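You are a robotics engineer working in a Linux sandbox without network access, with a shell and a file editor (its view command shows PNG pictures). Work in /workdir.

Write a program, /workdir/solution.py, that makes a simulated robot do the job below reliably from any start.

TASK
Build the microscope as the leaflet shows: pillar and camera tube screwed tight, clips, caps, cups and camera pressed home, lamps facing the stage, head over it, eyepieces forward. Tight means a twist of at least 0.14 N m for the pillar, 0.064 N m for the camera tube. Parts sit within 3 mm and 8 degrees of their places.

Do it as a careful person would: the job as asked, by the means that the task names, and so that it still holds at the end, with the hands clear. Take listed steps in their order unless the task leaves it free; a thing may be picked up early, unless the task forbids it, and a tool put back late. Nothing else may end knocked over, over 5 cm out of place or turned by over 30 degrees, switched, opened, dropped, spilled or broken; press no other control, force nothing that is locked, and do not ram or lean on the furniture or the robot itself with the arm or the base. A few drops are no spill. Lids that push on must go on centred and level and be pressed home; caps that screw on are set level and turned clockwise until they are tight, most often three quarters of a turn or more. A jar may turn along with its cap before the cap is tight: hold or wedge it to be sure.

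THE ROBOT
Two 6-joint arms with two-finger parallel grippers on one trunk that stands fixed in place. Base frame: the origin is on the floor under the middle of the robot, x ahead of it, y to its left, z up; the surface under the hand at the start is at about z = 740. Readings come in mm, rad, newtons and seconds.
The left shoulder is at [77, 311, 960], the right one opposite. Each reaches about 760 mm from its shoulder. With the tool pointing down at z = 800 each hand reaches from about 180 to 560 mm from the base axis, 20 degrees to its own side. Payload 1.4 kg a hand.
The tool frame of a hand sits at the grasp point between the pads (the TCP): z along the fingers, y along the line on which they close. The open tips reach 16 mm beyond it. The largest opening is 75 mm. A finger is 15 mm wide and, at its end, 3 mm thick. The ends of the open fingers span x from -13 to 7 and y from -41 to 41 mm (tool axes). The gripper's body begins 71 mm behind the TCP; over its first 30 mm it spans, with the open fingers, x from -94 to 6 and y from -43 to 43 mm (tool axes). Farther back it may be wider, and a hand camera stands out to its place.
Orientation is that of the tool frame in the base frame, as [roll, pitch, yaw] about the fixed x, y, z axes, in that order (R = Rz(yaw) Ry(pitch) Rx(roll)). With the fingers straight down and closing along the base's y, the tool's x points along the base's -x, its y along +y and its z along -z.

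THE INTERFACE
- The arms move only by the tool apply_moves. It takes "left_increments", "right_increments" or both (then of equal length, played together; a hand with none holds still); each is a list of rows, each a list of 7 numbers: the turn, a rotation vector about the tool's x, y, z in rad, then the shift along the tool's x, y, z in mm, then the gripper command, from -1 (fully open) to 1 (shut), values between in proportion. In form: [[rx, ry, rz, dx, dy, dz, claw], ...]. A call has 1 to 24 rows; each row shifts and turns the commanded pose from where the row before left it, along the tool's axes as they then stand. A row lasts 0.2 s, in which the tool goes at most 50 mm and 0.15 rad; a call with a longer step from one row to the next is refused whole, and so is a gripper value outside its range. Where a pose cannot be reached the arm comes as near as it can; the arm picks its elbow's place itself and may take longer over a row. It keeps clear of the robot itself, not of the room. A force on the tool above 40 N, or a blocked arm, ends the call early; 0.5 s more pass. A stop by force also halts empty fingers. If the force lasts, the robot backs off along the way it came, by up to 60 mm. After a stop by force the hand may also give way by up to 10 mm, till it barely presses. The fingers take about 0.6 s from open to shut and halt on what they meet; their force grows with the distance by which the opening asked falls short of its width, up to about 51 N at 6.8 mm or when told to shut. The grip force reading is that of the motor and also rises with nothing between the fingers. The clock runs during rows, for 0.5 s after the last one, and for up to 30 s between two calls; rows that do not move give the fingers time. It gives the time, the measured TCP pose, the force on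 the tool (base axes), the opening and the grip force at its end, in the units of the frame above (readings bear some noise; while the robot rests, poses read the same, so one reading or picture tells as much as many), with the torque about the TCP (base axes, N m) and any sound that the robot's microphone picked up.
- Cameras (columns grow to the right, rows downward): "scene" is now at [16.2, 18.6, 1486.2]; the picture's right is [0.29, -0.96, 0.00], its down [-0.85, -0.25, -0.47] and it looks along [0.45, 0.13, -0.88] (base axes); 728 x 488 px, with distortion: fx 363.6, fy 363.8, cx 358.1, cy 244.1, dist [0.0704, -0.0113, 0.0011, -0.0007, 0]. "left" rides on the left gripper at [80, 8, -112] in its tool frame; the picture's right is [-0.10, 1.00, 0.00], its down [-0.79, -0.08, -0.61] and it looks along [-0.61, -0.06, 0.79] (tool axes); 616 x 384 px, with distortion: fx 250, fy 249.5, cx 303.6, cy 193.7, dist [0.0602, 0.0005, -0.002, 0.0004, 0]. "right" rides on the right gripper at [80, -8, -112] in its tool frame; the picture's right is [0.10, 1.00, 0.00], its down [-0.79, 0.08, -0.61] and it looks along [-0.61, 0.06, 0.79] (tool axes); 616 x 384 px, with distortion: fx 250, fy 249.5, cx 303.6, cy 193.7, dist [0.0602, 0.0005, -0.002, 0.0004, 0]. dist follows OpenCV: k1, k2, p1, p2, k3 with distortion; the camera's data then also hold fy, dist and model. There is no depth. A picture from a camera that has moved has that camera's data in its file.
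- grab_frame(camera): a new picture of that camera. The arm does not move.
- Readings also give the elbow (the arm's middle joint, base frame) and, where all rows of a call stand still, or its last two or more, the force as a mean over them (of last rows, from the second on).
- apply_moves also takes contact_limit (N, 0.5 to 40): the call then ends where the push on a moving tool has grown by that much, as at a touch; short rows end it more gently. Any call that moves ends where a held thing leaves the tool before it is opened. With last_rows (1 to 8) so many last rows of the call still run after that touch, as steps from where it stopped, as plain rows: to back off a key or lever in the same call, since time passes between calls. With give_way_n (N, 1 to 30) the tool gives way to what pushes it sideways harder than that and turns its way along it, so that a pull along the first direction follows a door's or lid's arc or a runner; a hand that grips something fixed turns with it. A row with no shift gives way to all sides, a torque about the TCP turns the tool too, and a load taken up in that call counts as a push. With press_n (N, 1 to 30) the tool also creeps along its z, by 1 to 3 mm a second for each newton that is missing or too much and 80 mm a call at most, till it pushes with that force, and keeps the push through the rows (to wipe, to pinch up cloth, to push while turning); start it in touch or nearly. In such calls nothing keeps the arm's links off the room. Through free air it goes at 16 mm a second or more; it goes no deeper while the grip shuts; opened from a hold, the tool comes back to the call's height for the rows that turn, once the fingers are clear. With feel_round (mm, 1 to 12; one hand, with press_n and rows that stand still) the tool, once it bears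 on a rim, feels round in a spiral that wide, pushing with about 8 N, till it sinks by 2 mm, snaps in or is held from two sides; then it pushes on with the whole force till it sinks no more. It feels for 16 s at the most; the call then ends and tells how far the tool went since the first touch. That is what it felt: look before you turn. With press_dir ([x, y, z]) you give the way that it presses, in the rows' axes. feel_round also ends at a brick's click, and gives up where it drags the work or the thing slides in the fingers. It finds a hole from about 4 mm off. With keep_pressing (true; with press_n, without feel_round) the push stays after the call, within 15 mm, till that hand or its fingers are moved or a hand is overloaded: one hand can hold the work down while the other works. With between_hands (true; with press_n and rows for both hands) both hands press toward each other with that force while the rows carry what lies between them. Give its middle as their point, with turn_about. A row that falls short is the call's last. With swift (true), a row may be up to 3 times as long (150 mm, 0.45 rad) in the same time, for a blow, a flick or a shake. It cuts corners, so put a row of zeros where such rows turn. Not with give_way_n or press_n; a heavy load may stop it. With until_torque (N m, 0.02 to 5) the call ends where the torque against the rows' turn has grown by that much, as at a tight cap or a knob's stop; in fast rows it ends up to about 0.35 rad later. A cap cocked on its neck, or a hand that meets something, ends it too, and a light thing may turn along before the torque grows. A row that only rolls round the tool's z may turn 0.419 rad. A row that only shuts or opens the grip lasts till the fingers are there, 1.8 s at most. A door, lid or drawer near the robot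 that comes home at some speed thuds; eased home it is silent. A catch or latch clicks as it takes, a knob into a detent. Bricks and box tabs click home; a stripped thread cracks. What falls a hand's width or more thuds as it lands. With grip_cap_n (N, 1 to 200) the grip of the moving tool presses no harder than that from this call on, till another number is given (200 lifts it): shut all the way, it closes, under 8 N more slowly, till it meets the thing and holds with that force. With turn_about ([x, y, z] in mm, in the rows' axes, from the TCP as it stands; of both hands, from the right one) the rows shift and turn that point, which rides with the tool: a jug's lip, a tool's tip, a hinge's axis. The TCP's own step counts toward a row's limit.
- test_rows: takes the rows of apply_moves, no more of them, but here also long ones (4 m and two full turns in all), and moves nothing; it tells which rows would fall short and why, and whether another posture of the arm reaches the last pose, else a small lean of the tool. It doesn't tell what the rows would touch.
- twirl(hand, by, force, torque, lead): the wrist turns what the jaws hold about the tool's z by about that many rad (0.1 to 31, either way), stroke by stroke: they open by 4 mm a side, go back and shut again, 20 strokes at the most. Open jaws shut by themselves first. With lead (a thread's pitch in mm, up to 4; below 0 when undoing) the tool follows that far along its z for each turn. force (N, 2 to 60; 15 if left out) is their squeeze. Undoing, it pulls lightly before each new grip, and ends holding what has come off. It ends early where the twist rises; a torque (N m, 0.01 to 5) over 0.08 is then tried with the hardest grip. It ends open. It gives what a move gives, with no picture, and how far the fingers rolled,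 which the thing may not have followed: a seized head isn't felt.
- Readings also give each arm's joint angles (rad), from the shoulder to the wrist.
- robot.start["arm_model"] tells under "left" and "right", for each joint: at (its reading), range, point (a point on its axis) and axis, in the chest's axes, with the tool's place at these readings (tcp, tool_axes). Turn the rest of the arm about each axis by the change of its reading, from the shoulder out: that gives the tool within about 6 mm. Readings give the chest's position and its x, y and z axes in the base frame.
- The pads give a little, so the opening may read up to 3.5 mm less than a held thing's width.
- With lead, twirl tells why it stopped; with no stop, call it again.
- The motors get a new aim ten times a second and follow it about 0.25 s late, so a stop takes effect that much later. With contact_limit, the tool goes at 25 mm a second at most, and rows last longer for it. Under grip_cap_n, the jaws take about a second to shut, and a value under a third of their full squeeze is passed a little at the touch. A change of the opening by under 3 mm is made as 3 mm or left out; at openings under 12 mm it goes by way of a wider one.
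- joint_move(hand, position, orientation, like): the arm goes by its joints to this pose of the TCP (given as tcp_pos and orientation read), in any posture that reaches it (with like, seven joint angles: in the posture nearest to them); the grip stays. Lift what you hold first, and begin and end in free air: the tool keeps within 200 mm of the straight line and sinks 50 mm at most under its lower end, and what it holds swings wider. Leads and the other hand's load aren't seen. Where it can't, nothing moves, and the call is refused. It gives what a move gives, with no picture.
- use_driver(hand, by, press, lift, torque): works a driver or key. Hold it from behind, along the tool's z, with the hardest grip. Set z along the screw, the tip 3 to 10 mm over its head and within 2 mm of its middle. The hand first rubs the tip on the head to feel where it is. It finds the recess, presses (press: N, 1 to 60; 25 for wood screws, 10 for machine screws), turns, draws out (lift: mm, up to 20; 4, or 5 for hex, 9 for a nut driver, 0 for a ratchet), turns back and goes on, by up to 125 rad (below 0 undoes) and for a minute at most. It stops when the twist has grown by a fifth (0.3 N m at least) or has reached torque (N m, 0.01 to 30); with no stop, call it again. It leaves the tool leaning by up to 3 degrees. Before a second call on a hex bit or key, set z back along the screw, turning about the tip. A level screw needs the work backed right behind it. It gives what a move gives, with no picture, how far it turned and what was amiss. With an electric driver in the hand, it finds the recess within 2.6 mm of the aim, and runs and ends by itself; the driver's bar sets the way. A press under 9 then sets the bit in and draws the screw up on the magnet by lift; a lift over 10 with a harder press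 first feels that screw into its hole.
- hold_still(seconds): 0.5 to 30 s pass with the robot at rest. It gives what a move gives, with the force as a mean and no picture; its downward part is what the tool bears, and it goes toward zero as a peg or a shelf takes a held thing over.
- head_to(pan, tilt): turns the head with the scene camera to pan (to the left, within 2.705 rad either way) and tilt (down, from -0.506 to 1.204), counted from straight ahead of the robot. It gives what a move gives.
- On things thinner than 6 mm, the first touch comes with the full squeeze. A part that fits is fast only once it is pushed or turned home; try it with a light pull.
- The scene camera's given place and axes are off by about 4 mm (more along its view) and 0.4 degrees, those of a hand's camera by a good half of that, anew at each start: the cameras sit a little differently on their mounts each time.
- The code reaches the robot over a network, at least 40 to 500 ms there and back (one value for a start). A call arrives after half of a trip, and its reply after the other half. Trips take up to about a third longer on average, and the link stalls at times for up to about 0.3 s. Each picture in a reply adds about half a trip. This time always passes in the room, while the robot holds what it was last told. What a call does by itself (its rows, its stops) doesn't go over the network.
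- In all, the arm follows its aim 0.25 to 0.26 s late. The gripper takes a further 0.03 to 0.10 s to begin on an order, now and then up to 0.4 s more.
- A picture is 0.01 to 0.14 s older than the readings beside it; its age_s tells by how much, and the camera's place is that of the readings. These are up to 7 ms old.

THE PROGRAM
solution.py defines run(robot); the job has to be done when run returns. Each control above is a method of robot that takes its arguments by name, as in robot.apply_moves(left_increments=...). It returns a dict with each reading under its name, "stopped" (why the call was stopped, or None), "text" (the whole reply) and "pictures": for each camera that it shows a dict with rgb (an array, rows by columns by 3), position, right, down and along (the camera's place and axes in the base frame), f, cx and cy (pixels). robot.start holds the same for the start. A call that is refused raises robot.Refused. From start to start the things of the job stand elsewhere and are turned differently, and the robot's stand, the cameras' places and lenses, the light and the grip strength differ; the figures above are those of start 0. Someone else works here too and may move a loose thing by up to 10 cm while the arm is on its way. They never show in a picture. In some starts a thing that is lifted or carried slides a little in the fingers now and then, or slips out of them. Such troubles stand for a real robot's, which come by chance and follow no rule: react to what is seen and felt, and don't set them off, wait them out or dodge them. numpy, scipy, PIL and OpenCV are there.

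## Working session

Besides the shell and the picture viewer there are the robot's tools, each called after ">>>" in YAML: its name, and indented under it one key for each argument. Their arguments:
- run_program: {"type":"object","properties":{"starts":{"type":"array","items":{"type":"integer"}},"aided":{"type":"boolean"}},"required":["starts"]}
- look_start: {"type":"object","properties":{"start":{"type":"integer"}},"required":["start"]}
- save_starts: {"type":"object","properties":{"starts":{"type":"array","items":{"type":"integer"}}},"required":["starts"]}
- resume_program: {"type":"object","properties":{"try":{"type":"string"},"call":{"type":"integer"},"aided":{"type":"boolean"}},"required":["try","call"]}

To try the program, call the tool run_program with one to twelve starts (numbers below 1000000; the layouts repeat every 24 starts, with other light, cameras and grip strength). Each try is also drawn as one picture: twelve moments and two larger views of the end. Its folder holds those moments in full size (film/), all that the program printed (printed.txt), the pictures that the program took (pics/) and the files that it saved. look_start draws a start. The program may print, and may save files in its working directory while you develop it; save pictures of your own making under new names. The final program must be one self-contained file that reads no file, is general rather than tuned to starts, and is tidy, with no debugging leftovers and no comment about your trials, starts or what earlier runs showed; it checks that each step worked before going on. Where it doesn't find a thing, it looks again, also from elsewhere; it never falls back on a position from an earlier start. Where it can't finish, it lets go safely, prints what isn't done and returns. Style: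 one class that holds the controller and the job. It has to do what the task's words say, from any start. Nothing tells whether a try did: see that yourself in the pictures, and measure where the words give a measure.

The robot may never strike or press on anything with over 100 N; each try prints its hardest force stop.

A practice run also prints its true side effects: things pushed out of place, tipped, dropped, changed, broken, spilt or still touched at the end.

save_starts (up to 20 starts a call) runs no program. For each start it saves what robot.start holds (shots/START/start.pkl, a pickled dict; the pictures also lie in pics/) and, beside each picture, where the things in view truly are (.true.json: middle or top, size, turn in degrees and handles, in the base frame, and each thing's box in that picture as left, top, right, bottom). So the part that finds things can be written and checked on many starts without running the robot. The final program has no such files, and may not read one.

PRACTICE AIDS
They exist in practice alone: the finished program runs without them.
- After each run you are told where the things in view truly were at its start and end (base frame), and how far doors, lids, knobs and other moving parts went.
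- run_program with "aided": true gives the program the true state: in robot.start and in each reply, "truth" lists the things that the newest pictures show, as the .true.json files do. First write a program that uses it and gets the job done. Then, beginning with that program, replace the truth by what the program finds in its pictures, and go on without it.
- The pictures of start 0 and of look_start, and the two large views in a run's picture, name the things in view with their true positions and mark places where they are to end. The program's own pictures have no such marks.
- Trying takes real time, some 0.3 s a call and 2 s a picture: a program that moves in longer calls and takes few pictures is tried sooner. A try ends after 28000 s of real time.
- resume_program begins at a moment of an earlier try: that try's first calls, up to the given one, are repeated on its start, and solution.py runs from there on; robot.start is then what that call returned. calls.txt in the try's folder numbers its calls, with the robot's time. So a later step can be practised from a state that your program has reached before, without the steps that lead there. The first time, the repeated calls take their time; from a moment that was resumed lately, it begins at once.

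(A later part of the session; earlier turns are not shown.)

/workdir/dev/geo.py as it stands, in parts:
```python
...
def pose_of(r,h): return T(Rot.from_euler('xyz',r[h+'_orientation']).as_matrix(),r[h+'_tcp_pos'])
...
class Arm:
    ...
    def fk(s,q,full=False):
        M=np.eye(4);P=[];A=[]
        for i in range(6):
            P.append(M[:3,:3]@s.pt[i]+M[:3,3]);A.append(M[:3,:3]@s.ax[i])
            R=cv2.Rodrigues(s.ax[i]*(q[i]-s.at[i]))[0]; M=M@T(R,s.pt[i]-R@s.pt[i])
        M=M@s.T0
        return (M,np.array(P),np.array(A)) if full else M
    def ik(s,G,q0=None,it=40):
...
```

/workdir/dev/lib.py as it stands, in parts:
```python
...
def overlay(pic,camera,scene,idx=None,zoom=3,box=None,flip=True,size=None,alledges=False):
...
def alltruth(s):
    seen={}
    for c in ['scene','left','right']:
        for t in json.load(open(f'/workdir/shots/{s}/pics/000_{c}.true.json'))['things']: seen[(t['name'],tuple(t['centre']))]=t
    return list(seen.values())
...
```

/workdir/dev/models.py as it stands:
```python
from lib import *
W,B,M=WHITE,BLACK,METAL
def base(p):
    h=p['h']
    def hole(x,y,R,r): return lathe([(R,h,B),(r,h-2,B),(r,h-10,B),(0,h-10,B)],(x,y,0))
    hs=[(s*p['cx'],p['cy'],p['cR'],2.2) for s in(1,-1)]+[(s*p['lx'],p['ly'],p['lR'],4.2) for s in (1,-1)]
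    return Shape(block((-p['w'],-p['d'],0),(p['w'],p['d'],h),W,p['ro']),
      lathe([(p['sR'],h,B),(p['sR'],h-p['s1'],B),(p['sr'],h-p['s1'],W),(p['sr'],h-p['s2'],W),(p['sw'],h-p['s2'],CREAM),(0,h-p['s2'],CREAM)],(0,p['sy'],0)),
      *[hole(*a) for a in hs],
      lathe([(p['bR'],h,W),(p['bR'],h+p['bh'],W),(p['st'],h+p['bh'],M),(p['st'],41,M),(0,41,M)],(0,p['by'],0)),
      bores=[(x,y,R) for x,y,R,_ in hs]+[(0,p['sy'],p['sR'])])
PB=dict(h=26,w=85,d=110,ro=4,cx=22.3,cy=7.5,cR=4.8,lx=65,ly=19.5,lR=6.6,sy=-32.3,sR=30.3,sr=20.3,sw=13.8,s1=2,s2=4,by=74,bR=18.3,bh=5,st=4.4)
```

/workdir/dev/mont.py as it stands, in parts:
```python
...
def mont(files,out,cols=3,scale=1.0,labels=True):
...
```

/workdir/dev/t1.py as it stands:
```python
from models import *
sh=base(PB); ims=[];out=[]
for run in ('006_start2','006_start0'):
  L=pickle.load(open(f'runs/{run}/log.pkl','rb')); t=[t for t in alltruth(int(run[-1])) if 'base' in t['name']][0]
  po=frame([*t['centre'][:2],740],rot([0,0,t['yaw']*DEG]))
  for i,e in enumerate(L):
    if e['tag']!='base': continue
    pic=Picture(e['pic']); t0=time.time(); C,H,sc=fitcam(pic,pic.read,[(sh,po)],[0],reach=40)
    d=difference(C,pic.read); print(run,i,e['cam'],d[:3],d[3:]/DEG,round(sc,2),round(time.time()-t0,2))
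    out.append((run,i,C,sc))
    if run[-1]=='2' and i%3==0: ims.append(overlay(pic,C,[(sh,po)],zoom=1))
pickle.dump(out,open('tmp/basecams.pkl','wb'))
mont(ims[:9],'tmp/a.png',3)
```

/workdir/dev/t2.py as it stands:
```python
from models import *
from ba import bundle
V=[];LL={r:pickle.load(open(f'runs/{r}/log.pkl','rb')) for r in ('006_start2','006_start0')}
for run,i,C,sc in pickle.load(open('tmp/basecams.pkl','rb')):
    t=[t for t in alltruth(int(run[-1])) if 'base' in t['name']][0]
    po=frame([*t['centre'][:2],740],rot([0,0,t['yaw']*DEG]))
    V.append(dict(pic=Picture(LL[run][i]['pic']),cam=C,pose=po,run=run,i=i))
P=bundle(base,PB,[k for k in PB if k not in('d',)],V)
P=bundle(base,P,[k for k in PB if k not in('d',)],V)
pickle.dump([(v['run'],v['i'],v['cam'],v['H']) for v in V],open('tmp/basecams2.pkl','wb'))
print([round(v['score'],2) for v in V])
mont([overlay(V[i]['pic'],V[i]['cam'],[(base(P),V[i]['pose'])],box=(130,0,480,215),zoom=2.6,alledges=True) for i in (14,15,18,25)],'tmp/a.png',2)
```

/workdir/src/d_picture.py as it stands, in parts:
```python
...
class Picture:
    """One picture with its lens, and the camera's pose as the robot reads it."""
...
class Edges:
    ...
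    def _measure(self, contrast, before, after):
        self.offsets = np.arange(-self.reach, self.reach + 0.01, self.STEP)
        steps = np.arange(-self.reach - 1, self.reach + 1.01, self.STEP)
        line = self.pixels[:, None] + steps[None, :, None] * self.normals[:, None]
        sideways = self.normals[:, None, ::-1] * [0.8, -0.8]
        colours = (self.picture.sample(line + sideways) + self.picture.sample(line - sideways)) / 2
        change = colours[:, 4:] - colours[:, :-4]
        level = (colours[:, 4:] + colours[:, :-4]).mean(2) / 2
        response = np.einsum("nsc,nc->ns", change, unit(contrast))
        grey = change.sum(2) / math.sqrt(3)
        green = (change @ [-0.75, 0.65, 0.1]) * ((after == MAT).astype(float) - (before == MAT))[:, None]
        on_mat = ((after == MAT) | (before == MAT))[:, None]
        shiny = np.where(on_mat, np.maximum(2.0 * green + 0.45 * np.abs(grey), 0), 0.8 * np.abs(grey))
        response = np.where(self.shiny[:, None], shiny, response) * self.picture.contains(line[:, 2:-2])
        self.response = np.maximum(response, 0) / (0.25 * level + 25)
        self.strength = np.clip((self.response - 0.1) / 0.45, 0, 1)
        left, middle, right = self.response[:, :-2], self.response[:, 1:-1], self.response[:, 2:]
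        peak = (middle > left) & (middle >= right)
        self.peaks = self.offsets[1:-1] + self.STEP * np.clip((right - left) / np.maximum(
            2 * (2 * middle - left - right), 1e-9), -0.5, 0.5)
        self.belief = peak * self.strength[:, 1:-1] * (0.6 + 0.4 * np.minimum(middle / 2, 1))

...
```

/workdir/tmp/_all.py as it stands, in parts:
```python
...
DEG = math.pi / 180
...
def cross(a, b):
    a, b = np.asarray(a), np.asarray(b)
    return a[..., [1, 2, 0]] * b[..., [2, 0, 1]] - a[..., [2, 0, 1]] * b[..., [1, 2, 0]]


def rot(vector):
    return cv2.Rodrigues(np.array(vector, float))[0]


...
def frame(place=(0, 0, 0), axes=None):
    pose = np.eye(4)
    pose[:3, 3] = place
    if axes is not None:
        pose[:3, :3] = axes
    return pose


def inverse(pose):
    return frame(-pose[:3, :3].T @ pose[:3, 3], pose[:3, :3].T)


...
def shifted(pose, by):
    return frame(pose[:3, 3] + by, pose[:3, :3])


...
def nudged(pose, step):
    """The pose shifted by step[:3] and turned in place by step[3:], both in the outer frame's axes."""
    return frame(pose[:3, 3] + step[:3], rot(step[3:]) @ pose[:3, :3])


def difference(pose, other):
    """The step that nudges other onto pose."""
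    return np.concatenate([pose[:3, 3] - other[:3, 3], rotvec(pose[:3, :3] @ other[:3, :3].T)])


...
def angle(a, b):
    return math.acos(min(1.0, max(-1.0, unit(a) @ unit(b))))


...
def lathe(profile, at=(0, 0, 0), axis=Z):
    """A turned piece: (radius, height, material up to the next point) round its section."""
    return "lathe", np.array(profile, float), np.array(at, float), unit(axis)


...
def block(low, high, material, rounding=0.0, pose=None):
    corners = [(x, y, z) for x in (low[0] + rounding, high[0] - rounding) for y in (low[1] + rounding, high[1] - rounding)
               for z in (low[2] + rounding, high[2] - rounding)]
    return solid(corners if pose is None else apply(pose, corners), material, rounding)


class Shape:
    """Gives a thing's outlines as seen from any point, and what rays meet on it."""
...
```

View /workdir/tmp/a.png

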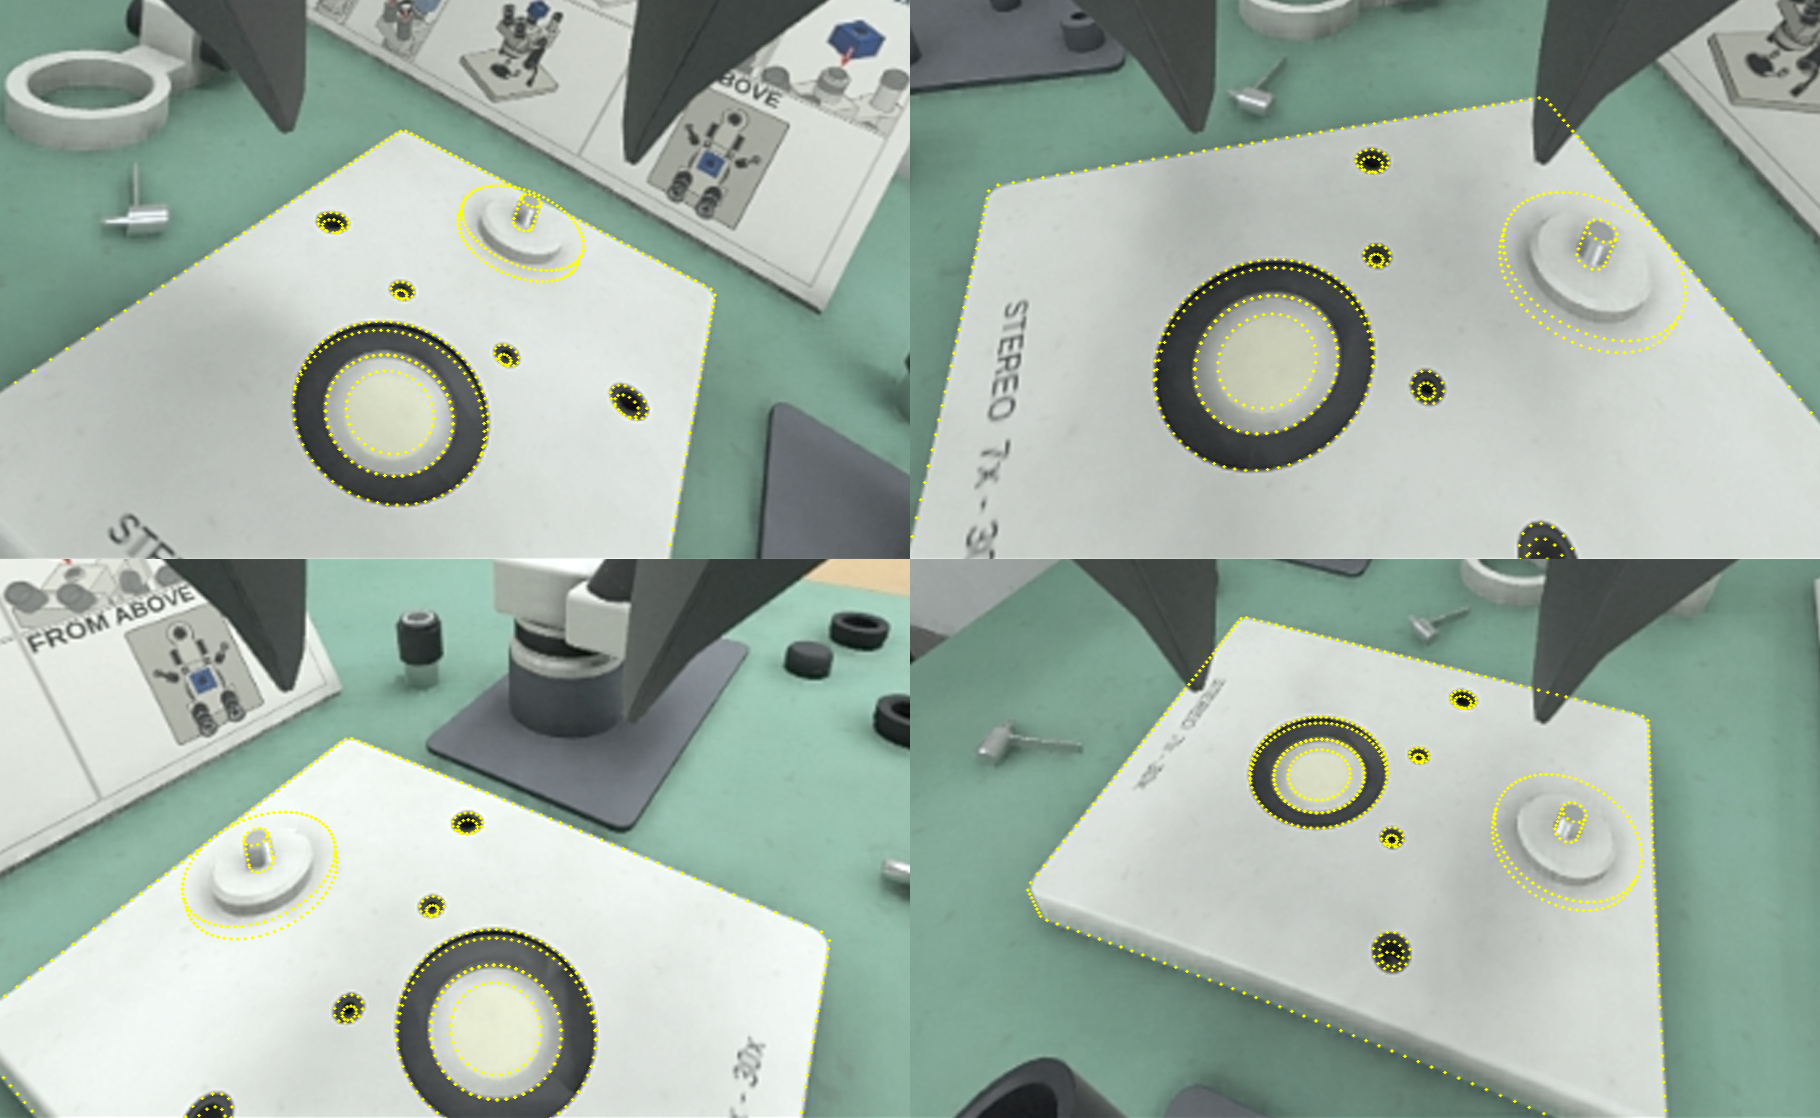

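```bash
cd /workdir; python3 - <<'E'
import re
s=open('src/d_picture.py').read()
s=s.replace('''        self.response = np.maximum(response, 0) / (0.25 * level + 25)
        self.strength = np.clip((self.response - 0.1) / 0.45, 0, 1)
        left, middle, right = self.response[:, :-2], self.response[:, 1:-1], self.response[:, 2:]
''','''        clearness = np.maximum(response, 0) / (0.25 * level + 25)
        self.strength = np.clip((clearness - 0.1) / 0.45, 0, 1)
        left, middle, right = response[:, :-2], response[:, 1:-1], response[:, 2:]
''').replace("np.minimum(middle / 2, 1))","np.minimum(clearness[:, 1:-1] / 2, 1))")
open('src/d_picture.py','w').write(s)
s=open('dev/models.py').read()
s=s[:s.index('PB=')]+"PB=dict(h=22,w=85,d=110,ro=1,cx=22,cy=10,cR=4.4,lx=64,ly=22,lR=6.3,sy=-30,sR=30.3,sr=20.1,sw=13.8,s1=4.2,s2=6,by=75,bR=18,bh=5,st=4.4)\n"
open('dev/models.py','w').write(s)
s=open('dev/t2.py').read().replace("not in('d',)","not in('lx','bR','bh','sw')").replace("print([round(v['score'],2) for v in V])","")
open('dev/t2.py','w').write(s)
E
python3 dev/t1.py >/dev/null; python3 dev/t2.py
cat > dev/t3.py <<'E'
from lib import *
from geo import Arm,pose_of
from scipy.optimize import least_squares
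LL={r:pickle.load(open(f'runs/{r}/log.pkl','rb')) for r in ('006_start2','006_start0')}
D=pickle.load(open('tmp/basecams2.pkl','rb'))
def grav(a,q):
    M,P,A=a.fk(q,True)
    coms=[((P[1]+P[2])/2,1.2,1),((P[2]+P[3])/2,0.9,2),((P[3]+P[4])/2,0.45,3),(P[5],0.4,4),(M[:3,3]-M[:3,2]*90-M[:3,0]*30,0.75,5)]
    return np.array([sum(A[j]@np.cross(c-P[j],[0,0,-9.81e-3*m]) for c,m,l in coms if l>=j) for j in range(6)])
for run in LL:
  st=pickle.load(open(f'shots/{run[-1]}/start.pkl','rb'))
  for h in('left','right'):
    a=Arm(st['arm_model'][h]); V=[]
    for r,i,C,H in D:
        e=LL[r][i]
        if r==run and e['cam']==h:
            q=np.array(e['r'][h+'_joint angles'])[[0,1,3,4,5,6]]; R=Picture(e['pic']).read; qc,_=a.ik(e['cmd'][h],q); qp=np.array(LL[r][i-1]['r'][h+'_joint angles'])[[0,1,3,4,5,6]]
            V.append((q,R,C,H,grav(a,q),np.sign(q-qp),pose_of(e['r'],h)))
    print(run,h,'fk vs read',np.abs([difference(a.fk(v[0]),v[6]) for v in V]).max(0)*[1,1,1,57,57,57], 'mount spread',np.std([difference(inverse(v[6])@v[1],inverse(V[0][6])@V[0][1]) for v in V],0)*[1,1,1,57,57,57])
    def err(x,v):
        q,R,C,H,g,sg,Tt=v
        dq=x[:6]+x[6:12]*g+x[24:30]*np.tanh(g/0.03)
        Cp=a.fk(q+dq)@inverse(a.fk(q))@R@frame(x[12:15],rot(x[15:18]))
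        Cp=nudged(frame([460,50,760]),x[18:24])@frame([-460,-50,-760])@Cp
        return difference(C,Cp)
    for name,sig in (('offs',[.05]*6+[1e-6]*6+[2]*3+[.005]*3+[.5,.5,.3,1e-4,1e-4,.006]+[1e-6]*6),('offs+flex',[.05]*6+[1e-6,.01,.01,.03,.03,.03]+[2]*3+[.005]*3+[.5,.5,.3,1e-4,1e-4,.006]+[1e-6]*6),('offs+flex+lash',[.05]*6+[1e-6,.01,.01,.03,.03,.03]+[2]*3+[.005]*3+[.5,.5,.3,1e-4,1e-4,.006]+[1e-6,.01,.01,.01,.01,.01]),('+mount',[.05]*6+[1e-6,.01,.01,.03,.03,.03]+[10]*3+[.05]*3+[.5,.5,.3,1e-4,1e-4,.006]+[1e-6,.01,.01,.01,.01,.01])):
        sig=np.array(sig); w=np.array([1,1,1,250,250,250])/0.7
        s=least_squares(lambda y:np.concatenate([err(y*sig,v)*w for v in V]+[y]),np.zeros(30)); x=s.x*sig
        E=np.array([err(x,v) for v in V])
        print('  ',name,'rms',np.sqrt((E**2).mean(0))*[1,1,1,57,57,57],'off',x[:6]/DEG,'flex',x[7:12]*1000,'lash',x[25:]*1000,'mount',x[12:15],x[15:18]/DEG)
E
python3 dev/t3.py
```

```text
h=21.62(0.06) w=84.57(0.03) d=109.62(0.04) ro=0.43(0.07) cx=22.02(0.02) cy=9.98(0.03) cR=4.48(0.02) ly=21.99(0.03) lR=6.41(0.02) sy=-29.97(0.03) sR=30.16(0.02) sr=20.06(0.01) s1=4.01(0.02) s2=4.17(0.05) by=75.44(0.05) st=4.23(0.03) bloom 0.20 score 0.83 rms 0.35
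h=21.76(0.06) w=84.54(0.03) d=109.57(0.05) ro=0.22(0.07) cx=22.03(0.02) cy=10.00(0.03) cR=4.43(0.02) ly=22.01(0.03) lR=6.35(0.02) sy=-29.95(0.03) sR=30.13(0.02) sr=19.97(0.01) s1=4.32(0.02) s2=4.32(0.02) by=75.52(0.05) st=4.20(0.03) bloom 0.11 score 0.83 rms 0.36
006_start2 left fk vs read [0.4  0.83 0.73 0.17 0.12 0.1 ] mount spread [0.37 0.57 0.25 0.07 0.06 0.03]
   offs rms [2.77 3.1  2.58 0.11 0.3  0.22] off [ 0.62 -2.49  3.3  -5.68 -2.02 -1.23] flex [ 0. -0. -0.  0. -0.] lash [-0.  0. -0.  0. -0.] mount [ 0.35 -2.34  0.57] [-0.03 -0.06 -0.07]
   offs+flex rms [2.78 3.18 1.46 0.3  0.35 0.22] off [ 0.62 -6.26  7.46 -5.83 -2.12 -1.51] flex [  4.58 -10.75   1.41  26.35 -10.78] lash [-0. -0.  0. -0. -0.] mount [ 0.38 -3.93  1.55] [-0.06 -0.12 -0.12]
   offs+flex+lash rms [2.73 3.17 1.48 0.3  0.35 0.23] off [ 0.63 -5.88  7.81 -6.91 -2.09 -1.48] flex [  4.33 -12.68  -0.68  34.88  -0.4 ] lash [-4.11  5.45 18.46 -2.53 -1.24] mount [ 0.39 -3.79  1.39] [-0.03 -0.12 -0.11]
   +mount rms [2.72 3.2  1.46 0.3  0.35 0.23] off [ 0.62 -5.98  7.87 -6.82 -2.09 -1.42] flex [  4.41 -13.01   0.29  35.87  -0.29] lash [-4.17  5.49 18.03 -2.5  -0.99] mount [ 0.53 -4.26  1.72] [-0.04 -0.17 -0.06]
006_start2 right fk vs read [0.6  0.59 0.51 0.1  0.08 0.13] mount spread [0.53 0.49 0.35 0.08 0.06 0.06]
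   offs rms [1.   1.12 1.02 0.12 0.11 0.17] off [-0.68  0.67 -0.53  2.44  0.38 -0.33] flex [-0.  0.  0. -0. -0.] lash [ 0.  0. -0. -0. -0.] mount [ 0.48  0.39 -1.04] [-0.05  0.03  0.02]
   offs+flex rms [0.83 0.88 0.99 0.1  0.14 0.18] off [-0.66  0.64 -1.08  2.44  0.36 -0.26] flex [ 0.17  0.83 12.32 -8.36 -8.67] lash [-0.  0.  0.  0. -0.] mount [ 0.44 -0.07 -0.44] [-0.12  0.02 -0.  ]
   offs+flex+lash rms [0.83 0.89 0.98 0.1  0.14 0.18] off [-0.66  0.62 -1.13  2.35  0.35 -0.25] flex [  0.17   1.14  12.5  -14.31  -0.57] lash [ 0.43 -0.79  1.75  1.41 -1.63] mount [ 0.43 -0.06 -0.4 ] [-0.14  0.01 -0.  ]
   +mount rms [0.83 0.89 0.98 0.1  0.14 0.18] off [-0.66  0.63 -1.14  2.35  0.35 -0.51] flex [  0.17   1.16  12.51 -14.5   -0.57] lash [ 0.44 -0.8   1.75  1.45 -1.65] mount [ 1.   -0.04 -0.4 ] [-0.14 -0.15  0.2 ]
006_start0 left fk vs read [0.77 0.39 0.63 0.13 0.1  0.16] mount spread [0.66 0.88 0.44 0.08 0.09 0.07]
   offs rms [0.48 1.06 0.71 0.15 0.19 0.17] off [ 0.2  -0.17  0.31 -0.5  -0.11 -2.4 ] flex [ 0.  0.  0. -0. -0.] lash [ 0. -0.  0. -0. -0.] mount [0.9  0.09 0.26] [ 0.05 -0.06 -0.07]
   offs+flex rms [0.47 1.02 0.51 0.15 0.18 0.17] off [ 0.2  -0.69 -0.72 -0.45 -0.11 -2.4 ] flex [ 0.92  3.14  8.79 -3.08 -4.89] lash [ 0. -0.  0.  0. -0.] mount [ 0.91 -0.27  0.65] [ 0.02 -0.05 -0.06]
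   offs+flex+lash rms [0.47 1.   0.5  0.15 0.18 0.17] off [ 0.21 -0.65 -0.62 -0.49 -0.1  -2.37] flex [ 0.88  2.92  6.25 -7.39 -0.52] lash [-0.45 -0.43  1.54  1.08 -1.48] mount [ 0.92 -0.24  0.6 ] [ 0.02 -0.04 -0.05]
   +mount rms [0.47 1.01 0.5  0.15 0.18 0.17] off [ 0.21 -0.65 -0.62 -0.48 -0.1  -1.45] flex [ 0.89  2.9   6.36 -7.3  -0.51] lash [-0.45 -0.43  1.53  1.07 -1.46] mount [ 2.93 -0.3   0.61] [ 0.02 -0.61  0.68]
006_start0 right fk vs read [0.56 0.39 0.7  0.12 0.07 0.07] mount spread [0.7  0.38 0.36 0.08 0.1  0.07]
   offs rms [1.82 2.12 2.57 0.25 0.23 0.32] off [ 1.59 -1.57  2.25 -4.17  1.29 -0.14] flex [ 0.  0. -0. -0.  0.] lash [ 0.  0. -0.  0.  0.] mount [ 1.42 -2.53  5.2 ] [-0.02  0.07 -0.  ]
   offs+flex rms [1.87 2.17 1.64 0.32 0.23 0.31] off [ 1.65 -4.81  3.61 -4.38  1.32 -0.17] flex [ 4.05 -3.54 15.85 11.55 60.33] lash [ 0.  0.  0. -0.  0.] mount [ 1.34 -5.5   6.87] [-0.09  0.08  0.01]
   offs+flex+lash rms [1.83 2.16 1.63 0.33 0.24 0.27] off [ 1.65 -4.8   3.72 -4.28  1.31 -0.21] flex [ 4.24 -4.5  19.88 14.73  3.78] lash [-3.35  2.59 -2.98 -0.94  8.69] mount [ 1.31 -6.17  6.99] [-0.08  0.1   0.03]
   +mount rms [1.86 2.12 1.63 0.32 0.24 0.28] off [ 1.68 -5.29  3.93 -4.12  1.33 -0.77] flex [ 4.66 -5.64 26.16 20.12  4.01] lash [-3.69  2.74 -2.88 -0.97  9.45] mount [ 2.69 -8.29  8.34] [-0.14 -0.27  0.5 ]
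```

```bash
cd /workdir; cat > dev/t4.py <<'E'
exec(open('dev/t3.py').read().split("for run in LL:")[0])
for run in LL:
  st=pickle.load(open(f'shots/{run[-1]}/start.pkl','rb'))
  for h in('left','right'):
    a=Arm(st['arm_model'][h]); V=[]; mount=inverse(pose_of(st,h))@Picture(st['pictures'][h]).read
    for r,i,C,H in D:
        e=LL[r][i]
        if r==run and e['cam']==h:
            q=np.array(e['r'][h+'_joint angles'])[[0,1,3,4,5,6]]; R=Picture(e['pic']).read; Tr=R@inverse(mount); q,_=a.ik(Tr,q); qp=np.array(LL[r][i-1]['r'][h+'_joint angles'])[[0,1,3,4,5,6]]
            V.append((q,Tr,C@inverse(mount),grav(a,q),np.sign(q-qp)))
    print(run,h)
    if h=='left' and run[-1]=='2' or h=='right' and run[-1]=='0':
      for q,Tr,Tt,g,sg in V:
        d=difference(Tt,Tr); q2,_=a.ik(Tt,q); print('   q',q,'dp',d[:3].round(1),'tool',(d[:3]@Tr[:3,:3]).round(1),'dq',((q2-q)/DEG).round(1),'g',g[3:])
    def err(x,v):
        q,Tr,Tt,g,sg=v
        Tp=a.fk(q+x[:6]+x[6:12]*g)@inverse(a.fk(q))@Tr@frame(x[12:15],rot(x[15:18]))
        Tp=nudged(frame([460,50,760]),x[18:24])@frame([-460,-50,-760])@Tp
        M,P,A=a.fk(q,True)
        Tp=shifted(Tp,np.cross(A,M[:3,3]-P).T@x[24:30])
        return difference(Tt,Tp)
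    for name,sig in (('offs',[.05]*6+[1e-6]*6+[2]*3+[.005]*3+[.5,.5,.3,1e-4,1e-4,.006]+[1e-6]*6),('world',[.05]*6+[1e-6]*6+[2]*3+[.005]*3+[30,30,30,.03,.03,.03]+[1e-6]*6),('tool',[.05]*6+[1e-6]*6+[30]*3+[.05]*3+[.5,.5,.3,1e-4,1e-4,.006]+[1e-6]*6),('sep',[.05]*6+[1e-6]*6+[2]*3+[.005]*3+[.5,.5,.3,1e-4,1e-4,.006]+[.05]*6)):
        sig=np.array(sig); w=np.array([1,1,1,250,250,250])/0.7
        s=least_squares(lambda y:np.concatenate([err(y*sig,v)*w for v in V]+[y]),np.zeros(30)); x=s.x*sig
        E=np.array([err(x,v) for v in V])
        print('  ',name,'rms',np.sqrt((E**2).mean(0))*[1,1,1,57,57,57],'off',x[:6]/DEG,'sep',x[24:]/DEG,'mount',x[12:15],'world',x[18:21],x[21:24]/DEG)
E
python3 dev/t4.py
```

```text
006_start2 left
   q [ 0.82  0.48  1.55  0.72  1.77 -0.  ] dp [-10.5 -13.6   7.5] tool [ -5.5 -15.5  -9.1] dq [ 1.6 -3.7  4.6 -5.4 -1.5  0.3] g [ 0.64 -0.13  0.02]
   q [0.7  0.95 0.64 1.42 1.68 1.05] dp [-10.1 -10.9   2.7] tool [12.8 -6.8 -4.4] dq [  1.2  -8.9  16.  -12.1  -1.6   0.5] g [ 0.24  0.02 -0.01]
   q [ 0.71  0.97  1.02  0.91  1.4  -0.85] dp [-4.5 -9.5  6. ] tool [-10.9  -4.1  -3.3] dq [ 0.6 -5.4  9.5 -9.2 -1.6  0.1] g [0.43 0.04 0.01]
   q [0.43 1.02 0.99 1.17 1.4  1.8 ] dp [-6.  -5.8  6.6] tool [ 7.8  5.2 -5. ] dq [  0.3  -7.3  13.  -11.5  -1.9  -0.4] g [0.04 0.22 0.01]
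   q [ 0.67  0.96  0.81  1.14  1.51 -0.12] dp [-6.1 -8.3  3. ] tool [ -2.2 -10.2  -2.2] dq [  0.6  -7.3  13.2 -11.   -1.8  -0. ] g [ 0.36  0.03 -0.  ]
   q [0.77 1.18 0.59 1.27 1.97 0.98] dp [-10.4  -7.7  -0.1] tool [10.9 -4.9 -5.1] dq [  0.8  -9.5  18.3 -13.2  -1.9   0.4] g [ 0.2  -0.19  0.01]
   q [1.04 0.73 1.12 1.24 2.21 1.79] dp [-15.9 -15.5   2.7] tool [ 16.7  -1.8 -14.8] dq [ 1.9 -2.9  4.2 -4.3 -2.2  2. ] g [ 0.2  -0.34 -0.02]
   q [ 0.54  0.76  1.37  0.59  1.19 -0.3 ] dp [-5.7 -6.7 10.4] tool [ -6.1 -10.4  -6.1] dq [ 0.5 -5.1  8.1 -8.6 -1.6 -0.3] g [ 0.66  0.21 -0.02]
   q [ 0.49  0.97  0.75  1.34  1.21 -0.99] dp [-5.8 -8.6  3.3] tool [-8.6 -6.6  0.5] dq [  0.6  -8.7  15.3 -12.2  -1.9  -0.1] g [ 0.17  0.17 -0.01]
   q [ 0.4   0.93  0.97  1.3   0.88 -1.86] dp [-3.  -5.5  7.8] tool [-9.6  1.8 -2. ] dq [  0.1  -7.   11.6 -10.3  -1.8  -0.6] g [0.04 0.37 0.01]
   q [ 0.75  0.93  1.    1.23  1.39 -1.89] dp [ -6.1 -12.    3.6] tool [-11.6   7.7  -1.3] dq [ 0.9 -5.3  9.1 -9.  -1.9  0.5] g [0.09 0.03 0.  ]
   q [ 0.68  1.02  0.7   1.32  1.32 -1.3 ] dp [ -8.3 -10.5   3.7] tool [-13.5  -3.3  -0.2] dq [  0.9  -8.7  15.7 -12.4  -1.8   0.1] g [0.22 0.08 0.  ]
   q [0.69 1.07 0.61 1.45 1.85 1.73] dp [-10.4  -8.2   1.3] tool [11.5  4.7 -4.9] dq [  0.9 -10.1  19.1 -13.8  -1.8   0.4] g [ 0.12 -0.1  -0.01]
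   q [0.65 0.48 1.77 0.3  1.61 0.39] dp [-8.7 -9.4 12. ] tool [ -0.6 -13.6 -11.2] dq [ 1.2 -4.2  5.8 -6.8 -1.  -0.2] g [ 0.94  0.01 -0.02]
   offs rms [2.69 3.15 2.43 0.15 0.4  0.22] off [ 0.62 -2.27  3.01 -5.49 -2.05 -1.07] sep [ 0.  0.  0.  0. -0. -0.] mount [1.32 0.37 1.21] world [-10.67   6.14  -0.73] [-0.   -0.01  0.95]
   world rms [1.01 0.92 0.86 0.08 0.09 0.2 ] off [-0.66  0.2  -1.44 -4.5  -2.67 -1.57] sep [-0.  0.  0.  0.  0.  0.] mount [1.14 0.26 2.57] world [-27.45   8.65   0.42] [0.9  0.2  0.43]
   tool rms [2.68 3.15 2.43 0.15 0.39 0.22] off [ 0.61 -2.28  2.99 -5.47 -2.05 -0.54] sep [ 0.  0.  0.  0. -0.  0.] mount [1.38 0.79 1.38] world [-10.67   6.14  -0.73] [-0.   -0.01  0.95]
   sep rms [1.5  1.28 0.96 0.11 0.16 0.22] off [-0.03 -5.23 -8.77  8.96 -2.14 -1.88] sep [ 0.64  7.68  5.85 -9.33 -0.79  1.09] mount [ -1.8    0.61 -11.18] world [-1.31  0.41 -0.  ] [ 0.   -0.    1.23]
006_start2 right
   offs rms [0.98 1.08 0.91 0.13 0.12 0.17] off [-0.68  0.56 -0.4   2.38  0.35 -0.33] sep [ 0. -0. -0. -0. -0. -0.] mount [ 0.26  0.52 -0.87] world [2.1  1.64 0.23] [-0.    0.    0.82]
   world rms [0.64 0.8  0.71 0.1  0.12 0.16] off [-0.07  0.61  0.65  1.78 -0.01 -0.26] sep [-0. -0. -0. -0.  0. -0.] mount [ 0.26  0.28 -0.47] world [ 9.84 -1.7   5.92] [-0.07 -0.59  0.21]
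   tool rms [0.98 1.08 0.91 0.13 0.12 0.17] off [-0.68  0.57 -0.4   2.37  0.35 -0.17] sep [ 0. -0. -0. -0. -0. -0.] mount [ 0.26  0.4  -0.94] world [2.1  1.64 0.22] [-0.    0.    0.81]
   sep rms [0.64 0.82 0.86 0.11 0.12 0.17] off [-0.56  0.19  1.34  1.08  0.37 -0.39] sep [-0.33 -0.95 -0.15 -0.72 -0.7  -1.21] mount [0.85 1.2  2.49] world [ 0.39  0.16 -0.  ] [-0.   -0.    0.61]
006_start0 left
   offs rms [0.7  0.99 0.74 0.15 0.19 0.17] off [ 0.17 -0.23  0.47 -0.62 -0.1  -2.35] sep [ 0. -0. -0. -0. -0. -0.] mount [-0.2   0.67 -0.07] world [ 0.37 -0.29  0.14] [ 0.  -0.   0.2]
   world rms [0.68 0.72 0.56 0.12 0.17 0.19] off [ 0.03  0.11  0.89 -1.25 -0.55 -2.19] sep [ 0. -0. -0. -0. -0. -0.] mount [-0.11  0.91  0.8 ] world [0.73 0.7  4.63] [ 0.41 -0.31 -0.04]
   tool rms [0.7  0.99 0.74 0.15 0.19 0.17] off [ 0.17 -0.23  0.47 -0.62 -0.1  -1.19] sep [ 0. -0. -0. -0. -0. -0.] mount [-0.23  1.56 -0.08] world [ 0.37 -0.29  0.14] [ 0.  -0.   0.2]
   sep rms [0.55 0.84 0.64 0.15 0.17 0.18] off [-0.51 -0.12  0.62 -0.86 -0.07 -2.61] sep [ 0.58 -0.57  0.44 -0.41 -0.52 -0.36] mount [-0.14  0.17  0.53] world [-0.18  0.18  0.11] [ 0.   -0.   -0.19]
006_start0 right
   q [ 0.87  0.88  1.05  0.72  1.62 -0.08] dp [-4.4 13.8  1.9] tool [-8.7 11.7  1.4] dq [ 1.7 -1.9  4.3 -6.1  1.7  0.6] g [ 0.79 -0.04  0.01]
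   q [ 0.61  0.75  1.12  0.89  1.08 -0.78] dp [-6.6 13.5  2.1] tool [-11.7   7.7   6. ] dq [ 2.2 -3.5  6.3 -7.2  1.7  0.9] g [ 0.63  0.25 -0.  ]
   q [1.   0.94 0.99 0.76 2.12 0.75] dp [-2.7 11.2  3.6] tool [-1.5 11.3 -4.1] dq [ 1.2 -1.5  3.3 -5.1  1.1 -0. ] g [ 0.74 -0.27  0.  ]
   q [0.96 0.78 0.98 1.06 1.87 1.02] dp [-4.5 13.7  0.1] tool [ 5.7 13.2 -0.8] dq [ 1.7 -2.2  4.8 -6.3  1.4  0.2] g [ 0.57 -0.11 -0.01]
   q [0.74 0.36 1.8  0.39 1.44 0.09] dp [-4.6 12.2  7.6] tool [-7.1 13.2 -1.9] dq [ 2.1 -1.9  2.3 -4.2  1.8  0.6] g [ 0.94  0.09 -0.02]
   q [ 0.68  0.96  0.79  1.13  1.12 -1.4 ] dp [-10.2  12.7   1.1] tool [-14.9   2.2   6.2] dq [ 2.3 -5.6 10.7 -9.4  2.   1. ] g [0.5  0.21 0.02]
   q [0.95 0.79 1.36 0.5  1.85 0.28] dp [-3.9 12.9  3. ] tool [-5.4 12.6 -1.9] dq [ 1.6 -1.1  2.5 -4.8  1.3  0.1] g [ 0.77 -0.15  0.01]
   q [0.83 0.98 0.82 0.85 1.65 0.37] dp [-4.3 13.3  2.4] tool [-2.3 14.   0.1] dq [ 1.6 -3.   6.4 -7.2  1.3  0. ] g [ 0.8  -0.02 -0.01]
   q [ 0.81  0.9   0.82  1.14  1.51 -0.62] dp [-7.7 15.5 -1.4] tool [-13.7  10.    3.9] dq [ 2.3 -3.6  7.4 -7.6  1.6  0.9] g [ 0.47 -0.02  0.01]
   q [0.89 1.11 0.47 1.25 1.72 0.31] dp [-3.8 11.7 -2.5] tool [-2.  12.1  2.8] dq [  1.4  -6.2  13.1 -10.6   1.    0.2] g [ 0.51 -0.07  0.  ]
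   q [0.96 0.63 1.66 0.22 1.83 0.04] dp [-7.3 12.4  8.1] tool [-9.1 12.3 -6.3] dq [ 2.1 -0.9  1.  -2.6  2.5  1.5] g [ 0.98 -0.14  0.02]
   q [1.02 0.46 1.65 0.53 1.91 0.82] dp [-5.2 13.7  4.3] tool [ 1.4 14.8 -3.4] dq [ 2.  -0.7  1.5 -4.   2.   0.5] g [ 0.83 -0.14 -0.02]
   q [1.01 0.87 0.95 0.97 2.13 1.22] dp [-5.5 11.9  2.6] tool [ 6.2 10.4 -5.7] dq [ 1.5 -2.5  5.2 -6.3  1.3 -0. ] g [ 0.62 -0.27 -0.02]
   offs rms [1.71 1.81 2.42 0.25 0.26 0.33] off [ 1.54 -1.51  2.14 -4.04  1.17 -0.14] sep [ 0.  0.  0.  0. -0.  0.] mount [-0.78  1.82  5.36] world [-4.12 -3.41 -0.26] [ 0.   -0.   -0.45]
   world rms [0.93 0.89 0.59 0.14 0.16 0.33] off [ 0.05  2.08 -0.08 -4.86  0.54 -1.07] sep [-0.  0.  0.  0. -0.  0.] mount [-3.36  1.12  6.2 ] world [-19.14  -1.7   17.87] [ 0.48 -1.12 -0.32]
   tool rms [1.67 1.78 2.48 0.25 0.26 0.33] off [ 1.55 -1.61  2.12 -3.93  1.17 -0.07] sep [ 0.  0.  0.  0. -0.  0.] mount [-0.45  1.8   6.25] world [-4.09 -3.39 -0.22] [ 0.   -0.   -0.43]
   sep rms [1.16 1.08 1.   0.16 0.15 0.3 ] off [ 0.76 -4.95 -7.23  8.31  1.04 -1.22] sep [  0.34   5.23   7.08 -10.61  -1.6    1.65] mount [-3.22  0.86  0.42] world [-0.5  -0.15  0.08] [ 0.  -0.  -0.9]
```

```bash
cd /workdir
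cat > dev/t5.py <<'E'
exec(open('dev/t3.py').read().split("for run in LL:")[0])
out={}
for run in LL:
  st=pickle.load(open(f'shots/{run[-1]}/start.pkl','rb'))
  for h in('left','right'):
    a=Arm(st['arm_model'][h]); V=[]; mount=inverse(pose_of(st,h))@Picture(st['pictures'][h]).read
    def rd(e):
        q=np.array(e['r'][h+'_joint angles'])[[0,1,3,4,5,6]]; Tr=Picture(e['pic']).read@inverse(mount); q,_=a.ik(Tr,q); return q,Tr,grav(a,q)
    for r,i,C,H in D:
        e=LL[r][i]
        if r==run and e['cam']==h: V.append((*rd(e),C))
    def pred(x,q,Tr,g):
        Tp=a.fk(q+x[:6]+x[6:12]*g)@inverse(a.fk(q))@Tr@frame(x[12:15],rot(x[15:18]))
        return nudged(frame([460,50,760]),x[18:24])@frame([-460,-50,-760])@Tp@mount
    sig=np.array([.02,.02,.02,.06,.03,.03]+[1e-6,.002,.003,.01,.01,1e-6]+[2]*3+[.005]*3+[20,20,20,.003,.003,.003]); w=np.array([1,1,1,250,250,250])/0.7
    s=least_squares(lambda y:np.concatenate([difference(v[3],pred(y*sig,*v[:3]))*w for v in V]+[y]),np.zeros(24)); x=s.x*sig
    E=np.array([difference(v[3],pred(x,*v[:3])) for v in V]); print(run,h,np.sqrt((E**2).mean(0))*[1,1,1,57,57,57],x[:6]/DEG,x[7:11]*1000,x[18:21],x[21:]/DEG)
    for i,e in enumerate(LL[run]):
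        if e['cam']==h: out[run,i]=pred(x,*rd(e))
for r,i,C,H in D: out[r,i]=C
pickle.dump(out,open('tmp/allcams.pkl','wb'))
E
python3 dev/t5.py
cat >> dev/models.py <<'E'
def L(*pr,**k): return lathe(pr,**k)
def clip(p):
    return Shape(L((0,-p['pl'],M),(p['pr']-0.8,-p['pl'],M),(p['pr'],-p['pl']+1.5,M),(p['pr'],0,M),(p['r'],0,M),(p['r'],p['h']-1,M),(p['r']-1,p['h'],M),(0,p['h'],M)),
        block((-p['bw'],-p['bl'],p['z0']),(p['bw'],-p['r']+1,p['z0']+p['bt']),M),spacing=1.5)
PC=dict(pl=8,pr=2,r=5.5,h=15,bw=3.5,bl=38.5,z0=1,bt=1)
def lamp(p):
    pts=[(0,0,p['h']),(0,p['y1'],p['z1']),(0,p['y2'],p['z2']),(0,p['y3'],p['z3'])]
    ax=np.array([0,-np.cos(p['a']*DEG),-np.sin(p['a']*DEG)])
    return Shape(L((0,-p['pl'],M),(p['pr']-1,-p['pl'],M),(p['pr'],-p['pl']+1.5,M),(p['pr'],0,B),(p['r'],0,B),(p['r'],p['h']-p['c'],B),(p['r2'],p['h'],B),(0,p['h'],B)),
      *[rod(a,b,p['gr'],M) for a,b in zip(pts,pts[1:])],
      L((0,0,B),(p['h0'],0,B),(p['hr'],p['hc'],B),(p['hr'],p['hl'],B),(p['lr'],p['hl'],CREAM),(0,p['hl'],CREAM),at=(0,p['hy'],p['hz']),axis=ax),spacing=2)
PL=dict(pl=10,pr=3.9,r=7,h=22,c=3,r2=5,y1=-2,z1=42,y2=-10,z2=56,y3=-21,z3=60,gr=3,h0=5,hr=8.5,hc=5,hl=20,lr=7,hy=-20,hz=59,a=50)
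def tube(p): return Shape(L((0,10,B),(p['ri'],10,M),(p['ri'],0,M),(p['r'],0,M),(p['r'],p['z1'],B),(p['r'],p['z2'],M),(p['r'],p['z3']-1,M),(p['r']-1,p['z3'],M),(p['rt'],p['z3'],B),(p['rt'],p['h'],B),(0,p['h'],B)),spacing=2)
PT=dict(ri=10,r=15,z1=16,z2=29,z3=35,rt=10.5,h=40)
def eyepiece(p): return Shape(L((0,-p['bl'],M),(p['br'],-p['bl'],M),(p['br'],0,B),(p['r'],0,B),(p['r'],p['z1'],B),(p['r1'],p['z1'],B),(p['r1'],p['h']-1.5,B),(p['r2'],p['h'],B),(p['r3'],p['h'],W),(p['r4'],p['h'],B),(0,p['h'],B)),spacing=2)
PE=dict(bl=15,br=11.5,r=14.5,z1=26,r1=12.5,h=32,r2=11,r3=10,r4=7)
def cap(p): return Shape(L((0,8,B),(7,8,B),(7,0,B),(p['r'],0,B),(p['r'],p['z1'],B),(p['r1'],p['h'],B),(0,p['h'],B)),spacing=2)
PK=dict(r=13,z1=13,r1=10.5,h=16)
def cup(p): return Shape(L((p['ri'],0,B),(p['r'],0,B),(p['r1'],p['h'],B),(p['r2'],p['h'],B),(p['ri'],p['z1'],B),(p['ri'],0,B)),spacing=2)
PU=dict(r=17,r1=18,h=14,r2=12.5,ri=12.4,z1=8)
def cam(p): return Shape(block((-p['w'],-p['w'],p['z0']),(p['w'],p['w'],p['h']),BLUE,p['ro']),L((0,6,B),(10.5,6,B),(10.5,0,B),(p['r'],0,B),(p['r'],p['z0'],B)),L((p['d'],p['h']+.1,B),(0,p['h']+.1,B)),spacing=2)
PM=dict(w=19,z0=8,h=36,ro=2,r=14,d=8)
def sleeve(p): return Shape(L((p['ri'],0,B),(p['r'],0,B),(p['r'],p['h'],B),(p['ri'],p['h'],B),(p['ri'],0,B)))
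PS=dict(ri=11.5,r=16,h=70)
def disc(p,m): return Shape(L((0,0,m),(p['r'],0,m),(p['r'],p['h'],m),(0,p['h'],m)))
def pillar(p): return Shape(L((0,0,M),(p['r'],0,M),(p['r'],p['z1']-2,M),(p['r']-2,p['z1'],M),(p['rt'],p['z1'],M),(p['rt'],p['h'],M),(0,p['h'],M)))
PP=dict(r=11,z1=150,rt=6,h=158)
def arm(p):
    return Shape(L((p['ri'],0,W),(p['r'],0,W),(p['r'],p['h'],W),(p['ri'],p['h'],W),(p['ri'],0,W)),
      block((-p['w'],p['y1'],p['b0']),(p['w'],-13,p['b1']),W,1),block((-p['w2'],p['y2']+p['Ri']+2,p['n0']),(p['w2'],p['y1']+2,p['n1']),W,1),
      L((p['Ri'],p['R0'],W),(p['R'],p['R0'],W),(p['R'],p['R1'],W),(p['Ri'],p['R1'],W),(p['Ri'],p['R0'],W),at=(0,p['y2'],0)),
      L((0,-p['kl'],B),(p['kr']-1,-p['kl'],B),(p['kr'],1-p['kl'],B),(p['kr'],-p['w'],B),(p['kr'],p['w'],B),(p['kr'],p['kl']-1,B),(p['kr']-1,p['kl'],B),(0,p['kl'],B),at=(0,p['ky'],p['kz']),axis=X))
PA=dict(ri=11.5,r=21,h=46,w=17,y1=-56,b0=2,b1=44,w2=15,y2=-105,n0=0.2,n1=18,Ri=26,R=34,R0=0,R1=16,kl=30,kr=15,ky=-38,kz=23)
def head(p):
    t=p['t']*DEG; ax=np.array([0,-np.sin(t),np.cos(t)]); F=frame((0,p['py'],p['pz']),rot([p['t2']*DEG,0,0]))
    return Shape(L((0,-p['ol'],B),(p['o0'],-p['ol'],B),(p['o1'],-p['oc'],B),(p['o1'],0,W),(p['f'],0,W),(p['f'],p['f1'],W),(p['g'],p['f1'],B),(p['g'],p['g1'],W),(p['g2'],p['g1'],W),(p['g2'],p['b0'],W)),
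      block((-p['w'],p['y0'],p['b0']),(p['w'],p['y1'],p['b1']),W,p['ro']),
      block((-p['pw'],-p['pd'],-p['ph']),(p['pw'],p['pd'],0),W,p['ro'],F),
      L((p['nr'],p['b1'],M),(p['nr'],p['n1'],M),(p['ni'],p['n1'],B),(0,p['n1'],B),at=(0,p['ny'],0)),
      *[L((p['tr'],-p['tl'],B),(p['tr'],0,B),(p['ti'],0,B),(p['ti'],-20,B),(0,-20,B),at=(s*p['tx'],p['ty'],p['tz']),axis=ax) for s in(1,-1)])
PH=dict(t=30,t2=30,py=-38,pz=62,ol=30,o0=20,oc=20,o1=25,f=32,f1=6,g=29,g1=20,g2=30,b0=28,w=27,y0=-27,y1=27,b1=62,ro=3,pw=45,pd=17,ph=24,nr=9.5,n1=68,ni=7,ny=0,tr=15,tl=36,ti=12,tx=29,ty=-56,tz=86)
def tpose(t,sh,side=1):
    R=rot([0,0,t['yaw']*DEG])
    if t['tilt']>45: R=R@rot([0,side*np.pi/2,0])
    return frame(np.array(t['centre'])-R@sh.middle,R)
LL={r:pickle.load(open(f'/workdir/runs/{r}/log.pkl','rb')) for r in ('006_start2','006_start0')}
E
cat > dev/t6.py <<'E'
from models import *
CC=pickle.load(open('tmp/allcams.pkl','rb'))
ims=[]
for name,sh,ids in (('stage clip',clip(PC),[(2,17),(2,18),(2,55),(2,57)]),('spot lamp',lamp(PL),[(2,38),(2,41),(0,8),(0,12)]),('camera tube',tube(PT),[(2,21),(0,60)]),('focus arm',arm(PA),[(0,18),(0,22)]),('microscope head',head(PH),[(2,45),(2,48),(2,49),(2,71),(2,26),(2,23)])):
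  for s,i in ids:
    run=f'006_start{s}'; pic=Picture(LL[run][i]['pic']); C=CC[run,i]
    t=min([t for t in alltruth(s) if t['name']==name],key=lambda t:angle(np.array(t['centre'])-C[:3,3],C[:3,2]-0.4*C[:3,1]))
    ims.append(overlay(pic,C,[(sh,tpose(t,sh))],box='auto',size=320,alledges=True))
mont(ims,'tmp/a.png',6)
E
python3 dev/t6.py
```

```text
006_start2 left [0.8  0.97 0.9  0.08 0.12 0.2 ] [-1.08 -0.19 -1.19 -4.45 -2.48 -1.61] [ 1.02 -0.43  6.16  9.86] [-27.79   3.31   3.25] [ 0.39 -0.11  0.03]
006_start2 right [0.52 0.64 0.8  0.09 0.13 0.16] [ 0.15 -0.28  0.25  2.13  0.08 -0.24] [ 0.73 -0.26 10.76 -4.74] [ 9.88 -3.85  0.3 ] [-0.23 -0.22  0.01]
006_start0 left [0.47 0.86 0.45 0.14 0.15 0.18] [ 0.   -0.33  0.03 -0.82 -0.41 -2.24] [ 0.56  1.22  7.79 -1.78] [-0.64  0.05  2.03] [ 0.3  -0.11  0.  ]
006_start0 right [1.08 0.8  0.91 0.13 0.13 0.31] [-0.41  1.24 -0.05 -4.92  0.86 -1.33] [ 0.01 -1.68  9.68 -5.99] [-26.55  -0.72   7.51] [-0.12 -0.17 -0.02]
```

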